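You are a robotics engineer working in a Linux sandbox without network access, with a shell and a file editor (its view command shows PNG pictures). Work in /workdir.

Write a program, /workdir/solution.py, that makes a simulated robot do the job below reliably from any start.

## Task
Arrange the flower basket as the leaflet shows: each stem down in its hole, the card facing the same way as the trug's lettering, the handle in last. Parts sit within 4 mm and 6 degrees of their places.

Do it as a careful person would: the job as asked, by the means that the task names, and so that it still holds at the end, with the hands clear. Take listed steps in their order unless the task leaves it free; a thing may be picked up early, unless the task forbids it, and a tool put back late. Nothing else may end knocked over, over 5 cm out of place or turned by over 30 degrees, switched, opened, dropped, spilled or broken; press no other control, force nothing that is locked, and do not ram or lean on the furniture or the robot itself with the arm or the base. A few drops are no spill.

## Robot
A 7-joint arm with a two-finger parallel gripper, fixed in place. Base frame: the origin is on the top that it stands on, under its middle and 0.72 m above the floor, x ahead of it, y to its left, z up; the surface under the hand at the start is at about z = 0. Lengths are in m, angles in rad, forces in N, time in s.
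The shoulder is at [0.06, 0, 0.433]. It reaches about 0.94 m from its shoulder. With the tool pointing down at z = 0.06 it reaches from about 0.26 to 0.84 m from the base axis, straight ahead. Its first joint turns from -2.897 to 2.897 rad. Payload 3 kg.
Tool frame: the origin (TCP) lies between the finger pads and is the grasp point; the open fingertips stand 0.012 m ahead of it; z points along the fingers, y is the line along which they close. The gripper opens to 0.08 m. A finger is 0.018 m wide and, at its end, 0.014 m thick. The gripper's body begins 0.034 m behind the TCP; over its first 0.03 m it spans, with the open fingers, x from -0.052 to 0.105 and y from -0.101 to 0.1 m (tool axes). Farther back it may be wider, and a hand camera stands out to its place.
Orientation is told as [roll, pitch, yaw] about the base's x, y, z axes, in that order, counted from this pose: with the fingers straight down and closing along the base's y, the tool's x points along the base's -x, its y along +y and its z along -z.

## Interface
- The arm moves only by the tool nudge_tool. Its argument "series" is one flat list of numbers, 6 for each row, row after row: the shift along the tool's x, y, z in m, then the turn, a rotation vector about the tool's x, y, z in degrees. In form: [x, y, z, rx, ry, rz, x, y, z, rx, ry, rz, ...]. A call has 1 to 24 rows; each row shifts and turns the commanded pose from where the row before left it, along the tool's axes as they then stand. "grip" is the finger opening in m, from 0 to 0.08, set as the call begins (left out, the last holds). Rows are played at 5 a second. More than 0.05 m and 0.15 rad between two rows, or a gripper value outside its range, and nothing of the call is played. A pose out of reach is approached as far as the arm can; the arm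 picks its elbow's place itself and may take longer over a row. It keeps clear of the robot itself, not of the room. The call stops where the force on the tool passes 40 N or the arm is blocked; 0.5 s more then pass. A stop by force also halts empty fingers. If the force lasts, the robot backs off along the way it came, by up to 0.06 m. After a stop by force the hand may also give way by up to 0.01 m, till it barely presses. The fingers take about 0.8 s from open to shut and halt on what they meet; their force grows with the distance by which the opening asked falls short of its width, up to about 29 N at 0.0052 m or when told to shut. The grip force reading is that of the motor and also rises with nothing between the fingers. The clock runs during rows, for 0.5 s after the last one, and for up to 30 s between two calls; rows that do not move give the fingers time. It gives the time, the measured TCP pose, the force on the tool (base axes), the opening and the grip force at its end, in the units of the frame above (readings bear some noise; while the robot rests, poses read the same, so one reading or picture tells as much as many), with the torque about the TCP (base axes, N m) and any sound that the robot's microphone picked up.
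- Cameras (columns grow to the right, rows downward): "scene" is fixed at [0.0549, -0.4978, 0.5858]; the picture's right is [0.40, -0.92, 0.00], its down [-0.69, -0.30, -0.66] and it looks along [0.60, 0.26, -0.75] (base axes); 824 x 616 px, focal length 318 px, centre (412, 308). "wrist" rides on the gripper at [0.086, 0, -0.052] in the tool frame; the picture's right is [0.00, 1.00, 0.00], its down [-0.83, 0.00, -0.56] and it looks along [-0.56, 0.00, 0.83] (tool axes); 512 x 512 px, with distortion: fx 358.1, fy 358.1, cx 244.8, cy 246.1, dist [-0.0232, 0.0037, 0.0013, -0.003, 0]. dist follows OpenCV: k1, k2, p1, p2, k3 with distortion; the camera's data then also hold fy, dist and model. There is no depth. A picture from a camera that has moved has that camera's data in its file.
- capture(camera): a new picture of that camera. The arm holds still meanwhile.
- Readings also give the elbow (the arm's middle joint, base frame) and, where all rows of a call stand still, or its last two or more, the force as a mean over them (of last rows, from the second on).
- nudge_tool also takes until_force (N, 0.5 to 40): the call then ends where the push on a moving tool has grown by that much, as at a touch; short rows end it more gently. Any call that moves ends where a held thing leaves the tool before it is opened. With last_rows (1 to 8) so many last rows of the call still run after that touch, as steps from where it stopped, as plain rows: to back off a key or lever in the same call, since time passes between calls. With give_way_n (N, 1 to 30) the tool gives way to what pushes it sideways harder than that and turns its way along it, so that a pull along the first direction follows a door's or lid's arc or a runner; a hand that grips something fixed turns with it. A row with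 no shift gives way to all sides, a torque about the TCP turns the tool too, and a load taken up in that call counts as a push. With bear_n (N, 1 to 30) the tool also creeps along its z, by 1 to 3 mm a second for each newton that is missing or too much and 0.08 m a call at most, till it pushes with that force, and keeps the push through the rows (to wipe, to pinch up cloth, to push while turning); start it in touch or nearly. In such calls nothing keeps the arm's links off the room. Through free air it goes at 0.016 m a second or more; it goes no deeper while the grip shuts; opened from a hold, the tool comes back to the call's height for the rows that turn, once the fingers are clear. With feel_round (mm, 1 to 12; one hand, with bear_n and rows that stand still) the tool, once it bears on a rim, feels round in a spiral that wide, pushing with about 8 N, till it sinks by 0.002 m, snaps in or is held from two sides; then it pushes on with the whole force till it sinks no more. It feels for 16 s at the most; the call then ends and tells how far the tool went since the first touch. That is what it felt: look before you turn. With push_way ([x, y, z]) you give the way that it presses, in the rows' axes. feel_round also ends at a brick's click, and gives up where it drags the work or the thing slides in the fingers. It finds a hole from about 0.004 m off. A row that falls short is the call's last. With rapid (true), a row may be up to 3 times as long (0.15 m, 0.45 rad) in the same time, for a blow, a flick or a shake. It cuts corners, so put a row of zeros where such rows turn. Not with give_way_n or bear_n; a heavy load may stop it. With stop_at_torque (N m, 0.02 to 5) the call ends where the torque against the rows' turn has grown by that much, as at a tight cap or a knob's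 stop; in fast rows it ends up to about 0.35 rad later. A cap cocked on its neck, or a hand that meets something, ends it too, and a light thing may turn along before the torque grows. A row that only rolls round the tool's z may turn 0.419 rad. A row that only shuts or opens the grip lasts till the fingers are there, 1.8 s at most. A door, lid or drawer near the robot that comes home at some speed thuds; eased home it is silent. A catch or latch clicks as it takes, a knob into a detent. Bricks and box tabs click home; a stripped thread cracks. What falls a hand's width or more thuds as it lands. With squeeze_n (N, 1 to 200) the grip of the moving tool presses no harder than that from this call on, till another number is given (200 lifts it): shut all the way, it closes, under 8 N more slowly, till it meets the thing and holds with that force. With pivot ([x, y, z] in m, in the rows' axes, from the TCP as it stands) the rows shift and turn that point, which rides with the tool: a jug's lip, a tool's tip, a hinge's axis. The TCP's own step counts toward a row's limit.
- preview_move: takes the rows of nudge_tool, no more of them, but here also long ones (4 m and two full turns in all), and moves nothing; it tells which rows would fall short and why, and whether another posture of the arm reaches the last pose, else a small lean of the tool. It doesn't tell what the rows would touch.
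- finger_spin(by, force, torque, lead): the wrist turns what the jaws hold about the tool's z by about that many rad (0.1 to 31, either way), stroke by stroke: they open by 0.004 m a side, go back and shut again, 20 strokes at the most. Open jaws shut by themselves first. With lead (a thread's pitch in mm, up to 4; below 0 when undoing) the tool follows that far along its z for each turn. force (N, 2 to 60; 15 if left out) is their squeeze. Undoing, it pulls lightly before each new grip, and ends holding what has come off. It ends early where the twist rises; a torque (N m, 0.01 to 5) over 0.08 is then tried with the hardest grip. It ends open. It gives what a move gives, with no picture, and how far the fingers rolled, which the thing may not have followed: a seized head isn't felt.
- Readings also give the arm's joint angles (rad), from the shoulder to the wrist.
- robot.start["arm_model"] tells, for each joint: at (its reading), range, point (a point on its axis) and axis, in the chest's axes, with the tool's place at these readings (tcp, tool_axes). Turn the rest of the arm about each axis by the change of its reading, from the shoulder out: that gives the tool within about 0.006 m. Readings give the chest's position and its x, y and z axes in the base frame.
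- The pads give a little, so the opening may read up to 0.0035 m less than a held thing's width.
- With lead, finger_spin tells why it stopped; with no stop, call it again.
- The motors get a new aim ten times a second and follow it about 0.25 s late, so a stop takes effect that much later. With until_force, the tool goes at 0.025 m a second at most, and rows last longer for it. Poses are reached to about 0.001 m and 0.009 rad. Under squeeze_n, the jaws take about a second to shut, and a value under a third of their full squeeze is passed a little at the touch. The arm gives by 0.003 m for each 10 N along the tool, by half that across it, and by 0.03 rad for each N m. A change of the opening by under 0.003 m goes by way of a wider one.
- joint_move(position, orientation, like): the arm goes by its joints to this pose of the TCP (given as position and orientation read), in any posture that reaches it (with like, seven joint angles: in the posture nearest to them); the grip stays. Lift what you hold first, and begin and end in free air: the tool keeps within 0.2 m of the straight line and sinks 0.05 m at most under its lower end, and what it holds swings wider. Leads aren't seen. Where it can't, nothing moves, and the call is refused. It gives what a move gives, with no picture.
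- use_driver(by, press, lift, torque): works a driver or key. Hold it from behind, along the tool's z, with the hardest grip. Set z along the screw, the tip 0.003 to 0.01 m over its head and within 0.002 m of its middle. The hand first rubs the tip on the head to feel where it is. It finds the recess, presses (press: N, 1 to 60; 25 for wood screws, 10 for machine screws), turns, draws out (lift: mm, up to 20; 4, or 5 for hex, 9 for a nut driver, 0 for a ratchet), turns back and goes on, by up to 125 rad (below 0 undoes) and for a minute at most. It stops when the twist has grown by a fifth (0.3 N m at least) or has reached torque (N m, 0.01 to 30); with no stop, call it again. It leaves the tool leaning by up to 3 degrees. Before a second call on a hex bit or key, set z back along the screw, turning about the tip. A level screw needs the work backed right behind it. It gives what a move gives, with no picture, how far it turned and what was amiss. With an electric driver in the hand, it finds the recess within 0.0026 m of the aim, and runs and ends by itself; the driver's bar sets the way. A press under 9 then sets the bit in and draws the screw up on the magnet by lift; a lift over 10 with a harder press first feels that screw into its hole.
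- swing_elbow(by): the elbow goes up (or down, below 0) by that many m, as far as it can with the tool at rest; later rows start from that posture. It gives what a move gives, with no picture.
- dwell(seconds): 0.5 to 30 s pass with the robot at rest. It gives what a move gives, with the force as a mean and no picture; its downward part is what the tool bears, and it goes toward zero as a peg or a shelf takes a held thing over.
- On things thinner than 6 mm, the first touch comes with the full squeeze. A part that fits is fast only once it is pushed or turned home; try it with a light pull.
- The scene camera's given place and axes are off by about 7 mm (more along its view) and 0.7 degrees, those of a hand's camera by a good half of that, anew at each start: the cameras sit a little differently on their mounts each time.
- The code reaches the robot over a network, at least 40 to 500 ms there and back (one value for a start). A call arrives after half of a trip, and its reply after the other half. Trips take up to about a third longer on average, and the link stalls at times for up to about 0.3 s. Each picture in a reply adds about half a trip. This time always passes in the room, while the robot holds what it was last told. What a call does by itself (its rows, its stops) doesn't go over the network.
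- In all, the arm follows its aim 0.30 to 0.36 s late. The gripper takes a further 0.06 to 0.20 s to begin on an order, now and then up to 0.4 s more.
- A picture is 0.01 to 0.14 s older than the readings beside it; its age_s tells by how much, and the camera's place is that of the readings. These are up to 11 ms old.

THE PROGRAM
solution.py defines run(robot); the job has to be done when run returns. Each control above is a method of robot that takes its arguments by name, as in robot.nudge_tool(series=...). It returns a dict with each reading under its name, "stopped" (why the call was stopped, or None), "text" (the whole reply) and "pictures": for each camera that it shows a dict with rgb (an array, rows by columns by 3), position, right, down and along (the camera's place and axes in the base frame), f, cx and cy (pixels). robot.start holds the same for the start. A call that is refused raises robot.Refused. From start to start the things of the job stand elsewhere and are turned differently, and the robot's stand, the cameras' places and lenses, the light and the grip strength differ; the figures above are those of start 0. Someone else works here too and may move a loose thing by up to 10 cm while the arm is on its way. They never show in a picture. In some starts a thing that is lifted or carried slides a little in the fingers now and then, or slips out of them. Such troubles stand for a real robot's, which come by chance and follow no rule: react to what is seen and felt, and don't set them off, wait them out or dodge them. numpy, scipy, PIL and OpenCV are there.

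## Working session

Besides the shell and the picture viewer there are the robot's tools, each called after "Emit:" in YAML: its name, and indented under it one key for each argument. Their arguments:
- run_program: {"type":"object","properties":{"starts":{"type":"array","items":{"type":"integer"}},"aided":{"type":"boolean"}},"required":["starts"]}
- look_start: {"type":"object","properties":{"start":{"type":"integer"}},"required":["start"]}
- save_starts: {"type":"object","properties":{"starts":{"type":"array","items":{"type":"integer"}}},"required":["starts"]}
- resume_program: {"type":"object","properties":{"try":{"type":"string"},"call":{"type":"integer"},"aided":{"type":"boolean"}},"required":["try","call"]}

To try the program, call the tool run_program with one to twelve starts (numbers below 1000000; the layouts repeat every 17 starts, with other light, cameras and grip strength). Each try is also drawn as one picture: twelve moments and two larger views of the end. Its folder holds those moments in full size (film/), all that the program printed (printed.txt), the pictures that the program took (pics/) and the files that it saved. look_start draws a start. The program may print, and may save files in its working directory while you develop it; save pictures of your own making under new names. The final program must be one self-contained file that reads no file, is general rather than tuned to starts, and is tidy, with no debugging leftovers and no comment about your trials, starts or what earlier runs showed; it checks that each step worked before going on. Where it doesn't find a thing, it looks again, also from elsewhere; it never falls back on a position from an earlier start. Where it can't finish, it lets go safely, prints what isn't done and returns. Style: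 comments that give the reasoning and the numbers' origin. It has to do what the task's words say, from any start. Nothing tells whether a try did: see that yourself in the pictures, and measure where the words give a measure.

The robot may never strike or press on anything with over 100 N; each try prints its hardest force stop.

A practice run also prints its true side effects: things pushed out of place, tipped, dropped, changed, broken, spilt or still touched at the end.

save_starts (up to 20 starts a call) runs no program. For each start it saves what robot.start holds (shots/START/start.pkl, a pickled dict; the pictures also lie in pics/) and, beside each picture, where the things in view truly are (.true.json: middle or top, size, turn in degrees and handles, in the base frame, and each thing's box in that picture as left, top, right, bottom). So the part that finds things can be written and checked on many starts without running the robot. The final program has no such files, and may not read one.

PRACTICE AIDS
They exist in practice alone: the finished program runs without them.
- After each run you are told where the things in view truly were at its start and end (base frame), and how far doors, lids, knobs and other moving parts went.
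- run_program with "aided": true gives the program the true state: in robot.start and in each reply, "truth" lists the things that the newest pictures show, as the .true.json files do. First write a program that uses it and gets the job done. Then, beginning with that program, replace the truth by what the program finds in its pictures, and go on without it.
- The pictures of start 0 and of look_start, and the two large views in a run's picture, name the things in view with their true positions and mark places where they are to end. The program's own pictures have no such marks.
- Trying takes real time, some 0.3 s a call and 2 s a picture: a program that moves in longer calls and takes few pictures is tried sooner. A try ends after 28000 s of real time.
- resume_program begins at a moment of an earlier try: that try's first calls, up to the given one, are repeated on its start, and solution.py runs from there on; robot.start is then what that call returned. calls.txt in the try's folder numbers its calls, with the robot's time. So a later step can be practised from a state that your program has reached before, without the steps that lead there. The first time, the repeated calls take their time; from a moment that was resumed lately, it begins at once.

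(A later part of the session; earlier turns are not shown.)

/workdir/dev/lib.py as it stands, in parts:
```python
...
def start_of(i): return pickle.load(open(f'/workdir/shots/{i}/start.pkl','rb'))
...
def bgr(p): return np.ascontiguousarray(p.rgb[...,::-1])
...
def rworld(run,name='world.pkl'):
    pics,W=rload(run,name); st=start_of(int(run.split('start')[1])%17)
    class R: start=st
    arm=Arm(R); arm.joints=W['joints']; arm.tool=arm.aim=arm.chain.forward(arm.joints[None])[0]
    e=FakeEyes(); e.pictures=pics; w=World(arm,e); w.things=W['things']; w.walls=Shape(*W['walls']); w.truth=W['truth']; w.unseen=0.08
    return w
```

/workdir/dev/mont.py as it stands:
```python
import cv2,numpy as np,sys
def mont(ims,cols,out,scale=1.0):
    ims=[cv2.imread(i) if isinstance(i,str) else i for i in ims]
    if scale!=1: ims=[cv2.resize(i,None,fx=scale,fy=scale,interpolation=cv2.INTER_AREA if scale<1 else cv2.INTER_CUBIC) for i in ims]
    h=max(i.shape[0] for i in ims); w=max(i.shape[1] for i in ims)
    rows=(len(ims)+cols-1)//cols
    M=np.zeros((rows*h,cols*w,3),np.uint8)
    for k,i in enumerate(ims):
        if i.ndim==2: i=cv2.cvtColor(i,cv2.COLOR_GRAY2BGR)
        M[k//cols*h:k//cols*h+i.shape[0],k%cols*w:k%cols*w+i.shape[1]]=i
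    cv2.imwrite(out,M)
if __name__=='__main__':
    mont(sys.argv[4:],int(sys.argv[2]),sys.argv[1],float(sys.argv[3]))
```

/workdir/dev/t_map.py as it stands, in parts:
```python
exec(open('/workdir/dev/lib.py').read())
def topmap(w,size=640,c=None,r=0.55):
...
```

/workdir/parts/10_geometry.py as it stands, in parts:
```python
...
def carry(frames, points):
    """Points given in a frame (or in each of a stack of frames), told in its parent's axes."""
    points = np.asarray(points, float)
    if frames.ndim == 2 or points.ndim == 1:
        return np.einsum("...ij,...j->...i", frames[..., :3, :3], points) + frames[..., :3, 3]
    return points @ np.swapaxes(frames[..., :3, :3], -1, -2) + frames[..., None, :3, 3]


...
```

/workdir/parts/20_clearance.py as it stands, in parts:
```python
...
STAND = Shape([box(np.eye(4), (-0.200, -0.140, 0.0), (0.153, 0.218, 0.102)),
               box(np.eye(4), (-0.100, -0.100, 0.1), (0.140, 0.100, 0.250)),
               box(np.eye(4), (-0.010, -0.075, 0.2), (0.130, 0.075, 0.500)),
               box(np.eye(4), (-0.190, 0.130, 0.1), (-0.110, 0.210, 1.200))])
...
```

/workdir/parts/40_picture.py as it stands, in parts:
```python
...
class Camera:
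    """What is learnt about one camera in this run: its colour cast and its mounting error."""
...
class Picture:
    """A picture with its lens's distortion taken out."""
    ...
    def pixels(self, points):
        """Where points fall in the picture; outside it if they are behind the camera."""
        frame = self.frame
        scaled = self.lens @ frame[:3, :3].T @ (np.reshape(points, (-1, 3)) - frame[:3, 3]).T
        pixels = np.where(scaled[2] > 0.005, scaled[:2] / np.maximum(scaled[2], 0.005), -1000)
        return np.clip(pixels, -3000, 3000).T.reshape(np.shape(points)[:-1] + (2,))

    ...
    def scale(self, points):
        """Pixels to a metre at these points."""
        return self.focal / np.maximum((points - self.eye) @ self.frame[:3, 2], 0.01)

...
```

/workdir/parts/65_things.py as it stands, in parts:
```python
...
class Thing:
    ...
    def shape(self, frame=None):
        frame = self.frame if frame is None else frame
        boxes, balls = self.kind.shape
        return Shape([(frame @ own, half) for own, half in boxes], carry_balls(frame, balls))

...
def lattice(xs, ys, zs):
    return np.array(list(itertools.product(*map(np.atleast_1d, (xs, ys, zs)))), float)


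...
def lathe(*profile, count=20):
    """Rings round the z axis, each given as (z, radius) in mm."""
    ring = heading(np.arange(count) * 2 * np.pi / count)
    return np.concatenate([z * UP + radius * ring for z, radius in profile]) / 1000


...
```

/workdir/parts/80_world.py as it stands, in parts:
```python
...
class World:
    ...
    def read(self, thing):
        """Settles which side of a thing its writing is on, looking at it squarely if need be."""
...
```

View /workdir/tmp/a.png

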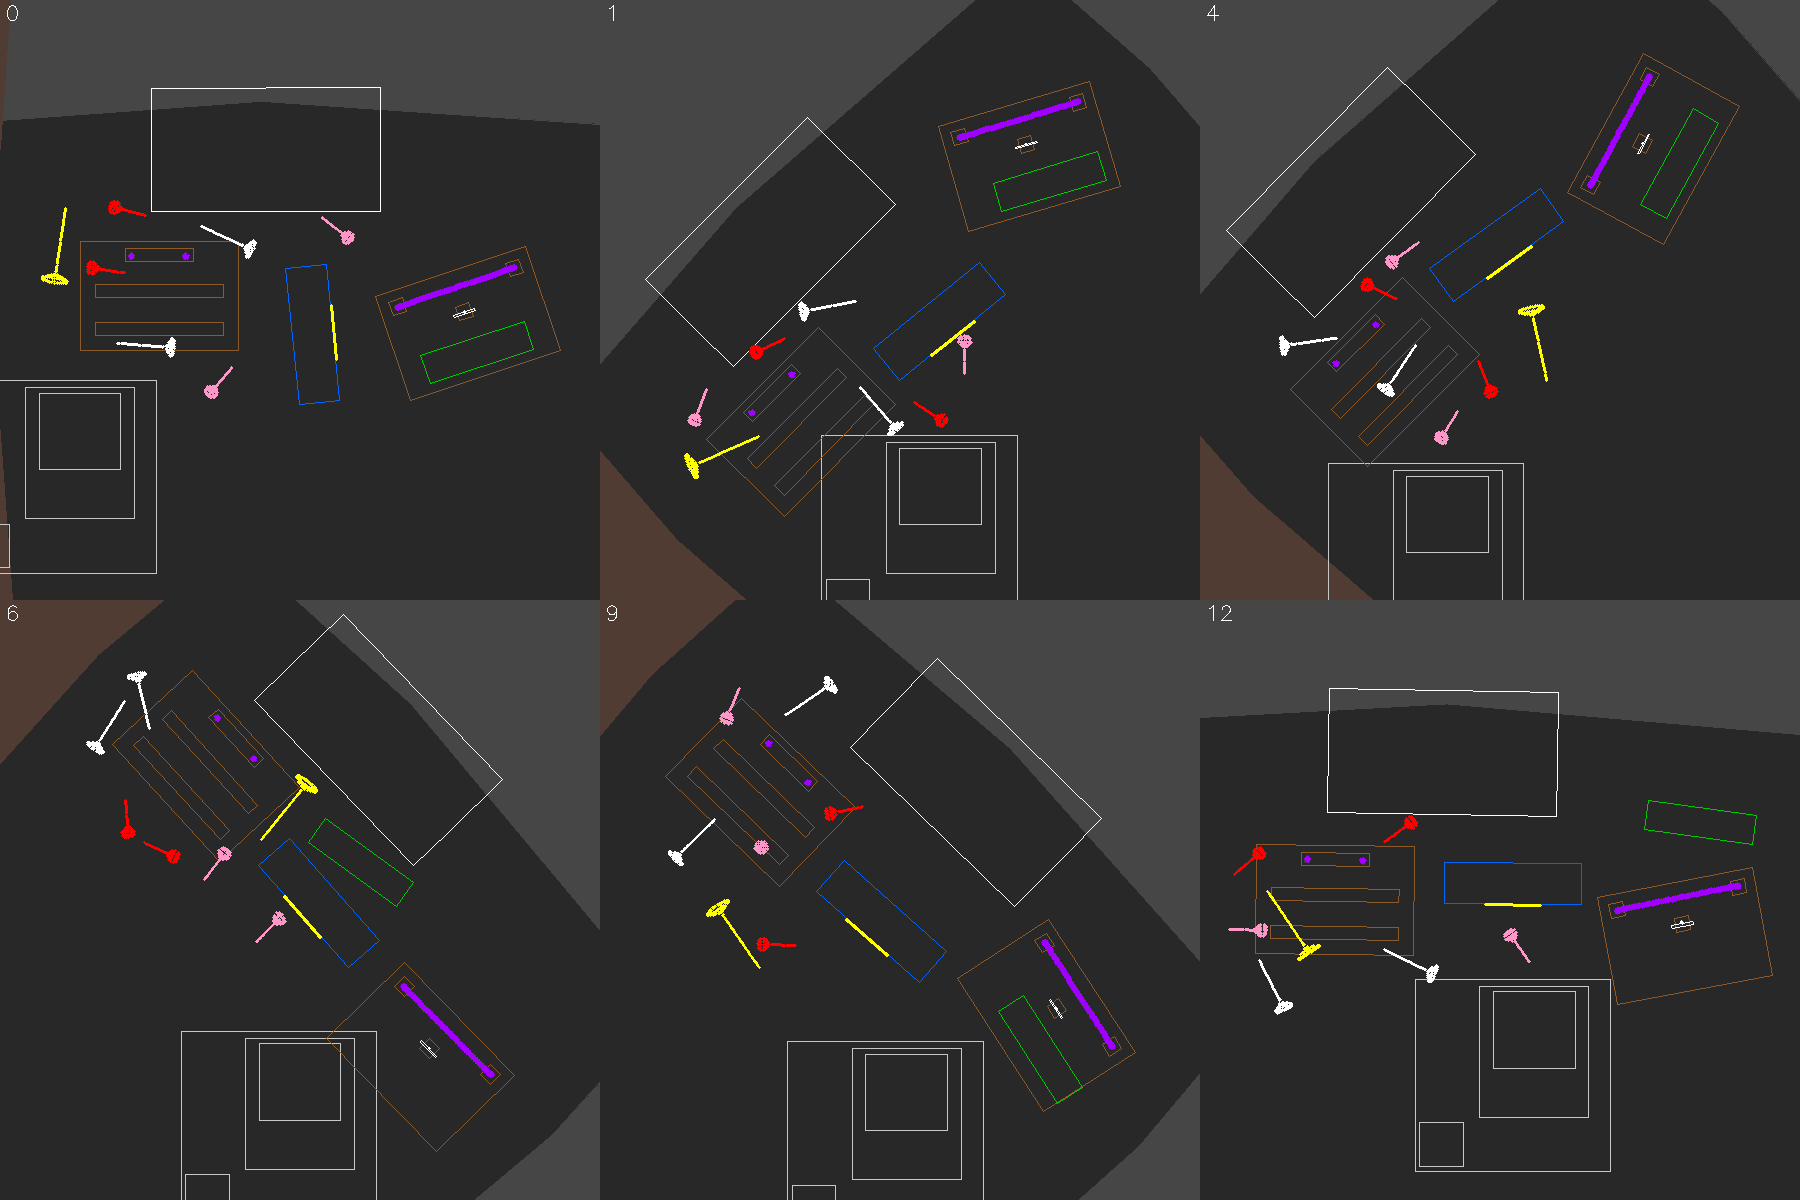

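```bash
cd /workdir; cat > tmp/a.py <<'E'
exec(open('/workdir/dev/lib.py').read())
ims=[]
for k in (1,6,12,9,4,10):
    st=start_of(k); p=Picture(st['pictures']['scene'],Camera()); im=np.clip(bgr(p)*1.5,0,255).astype(np.uint8)
    for f,h in STAND.boxes[:2]:
        C=carry(f,lattice(*[(-a,a) for a in h])); 
        for a,b in itertools.combinations(range(8),2):
            if bin(a^b).count('1')==1:
                P=p.pixels(np.linspace(C[a],C[b],60))
                for x,y in P:
                    if 0<=x<820 and 0<=y<612: cv2.circle(im,(int(x),int(y)),0,(0,255,255),-1)
    cv2.putText(im,str(k),(5,25),0,0.8,(0,0,255),2); ims.append(cv2.resize(im,None,fx=.8,fy=.8,interpolation=cv2.INTER_AREA))
cv2.imwrite('/workdir/tmp/a.png',np.vstack([np.hstack(ims[i:i+3]) for i in (0,3)]))
E
python3 tmp/a.py
```

```text
(no output)
```

View /workdir/tmp/a.png

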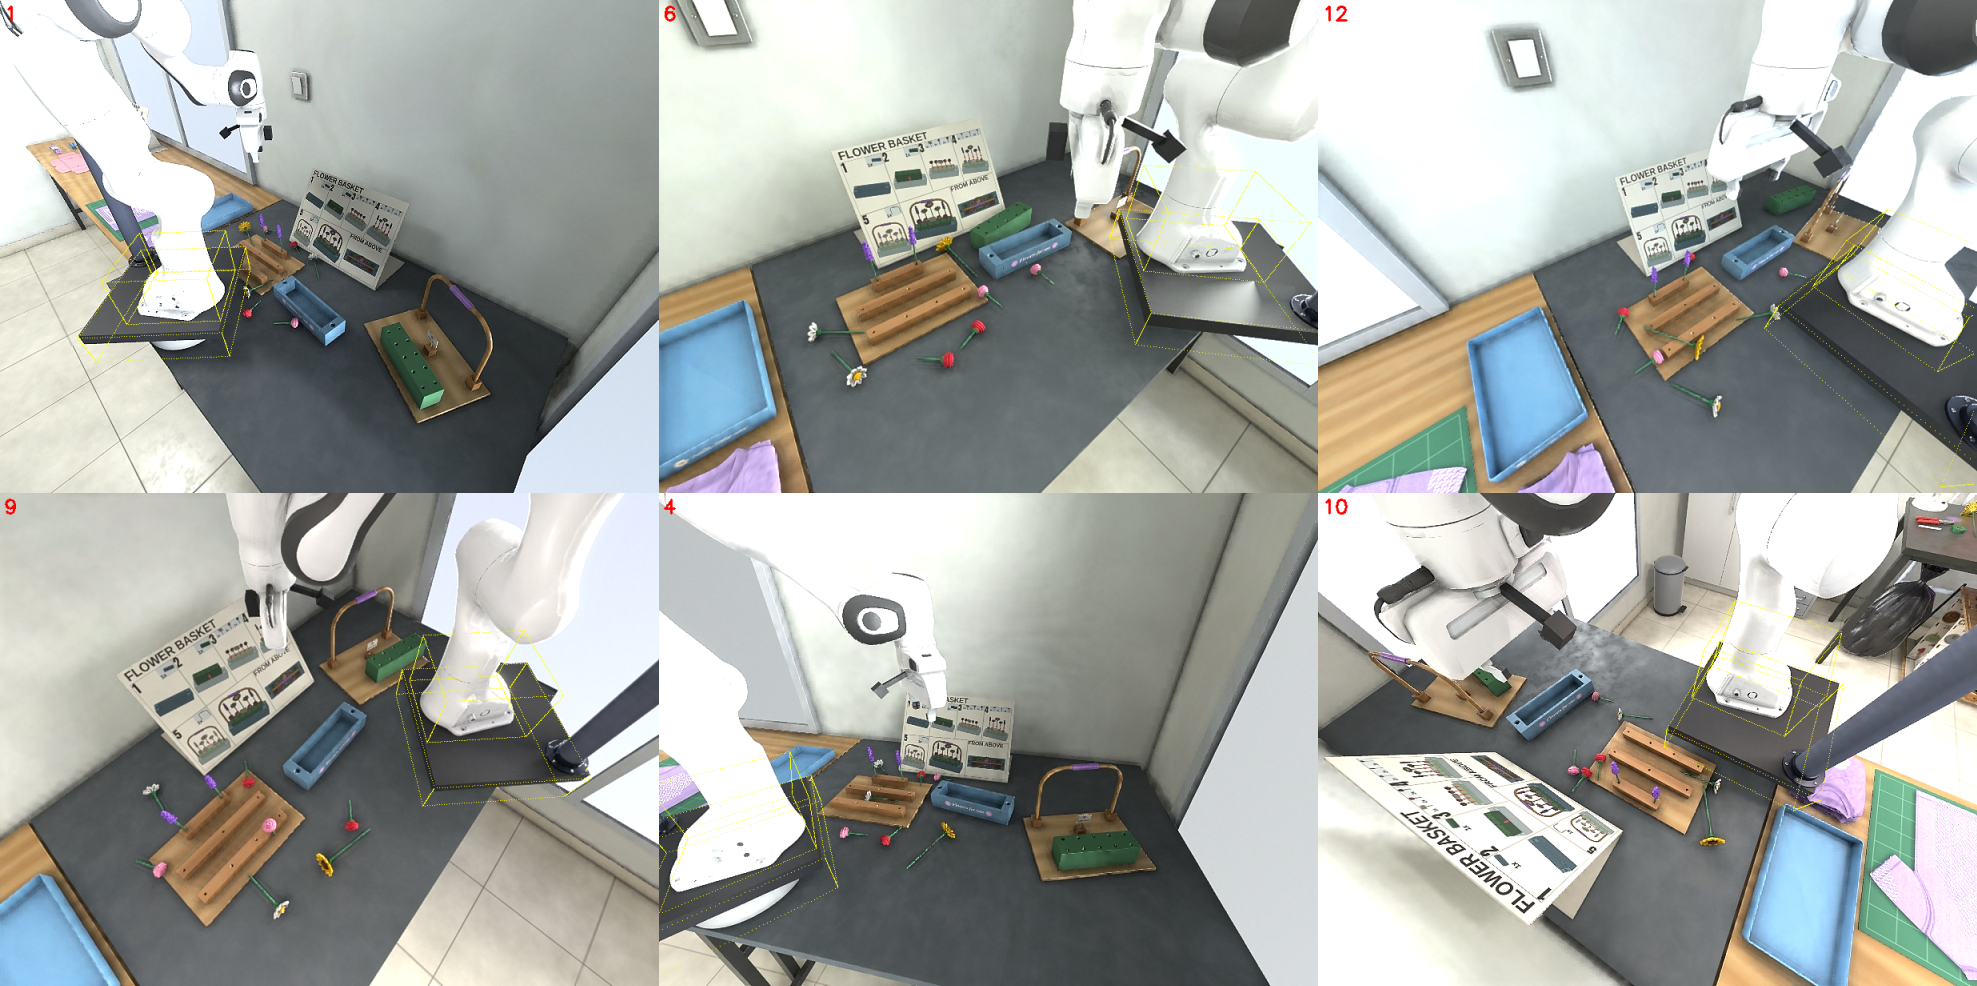

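```bash
cd /workdir; cat > tmp/a.py <<'E'
exec(open('/workdir/dev/lib.py').read())
ims=[]
def wire(im,p,P,col,M):
    for x,y in p.pixels(P)@M[:,:2].T+M[:,2]:
        if 0<=x<im.shape[1] and 0<=y<im.shape[0]: cv2.circle(im,(int(x),int(y)),0,col,-1)
def edges_of(lo,hi):
    C=lattice(*zip(lo,hi)); return np.concatenate([np.linspace(C[a],C[b],50) for a,b in itertools.combinations(range(8),2) if bin(a^b).count('1')==1])
for k in (1,6,12,9,4,10,0,3):
    st=start_of(k); p=Picture(st['pictures']['scene'],Camera()); c=p.pixels(np.array([0.02,0.02,0.14])); r=0.3*p.scale(np.array([0.02,0.02,0.14])); z=240/r
    M=np.array([[z,0,240-c[0]*z],[0,z,240-c[1]*z]]); im=cv2.warpAffine(np.clip((bgr(p)/255.)**0.7*255,0,255).astype(np.uint8),M,(480,480),flags=cv2.INTER_CUBIC)
    wire(im,p,edges_of((-0.2,-0.14,0.07),(0.153,0.218,0.1)),(0,255,255),M)
    wire(im,p,lathe((0,120),(40,120),count=80),(0,0,255),M)
    wire(im,p,lathe(*[(z,68) for z in range(105,400,40)],count=50)+(0.06,0,0),(0,200,0),M)
    wire(im,p,edges_of((-0.1,-0.097,0.1),(0.04,0.097,0.19)),(255,0,0),M)
    cv2.putText(im,str(k),(5,25),0,0.8,(0,0,255),2); ims.append(im)
cv2.imwrite('/workdir/tmp/b.png',np.vstack([np.hstack(ims[i:i+4]) for i in (0,4)]))
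E
python3 tmp/a.py; python3 dev/t_map.py 2 3 5 7 8 10 11 13 16
```

```text
(no output)
```

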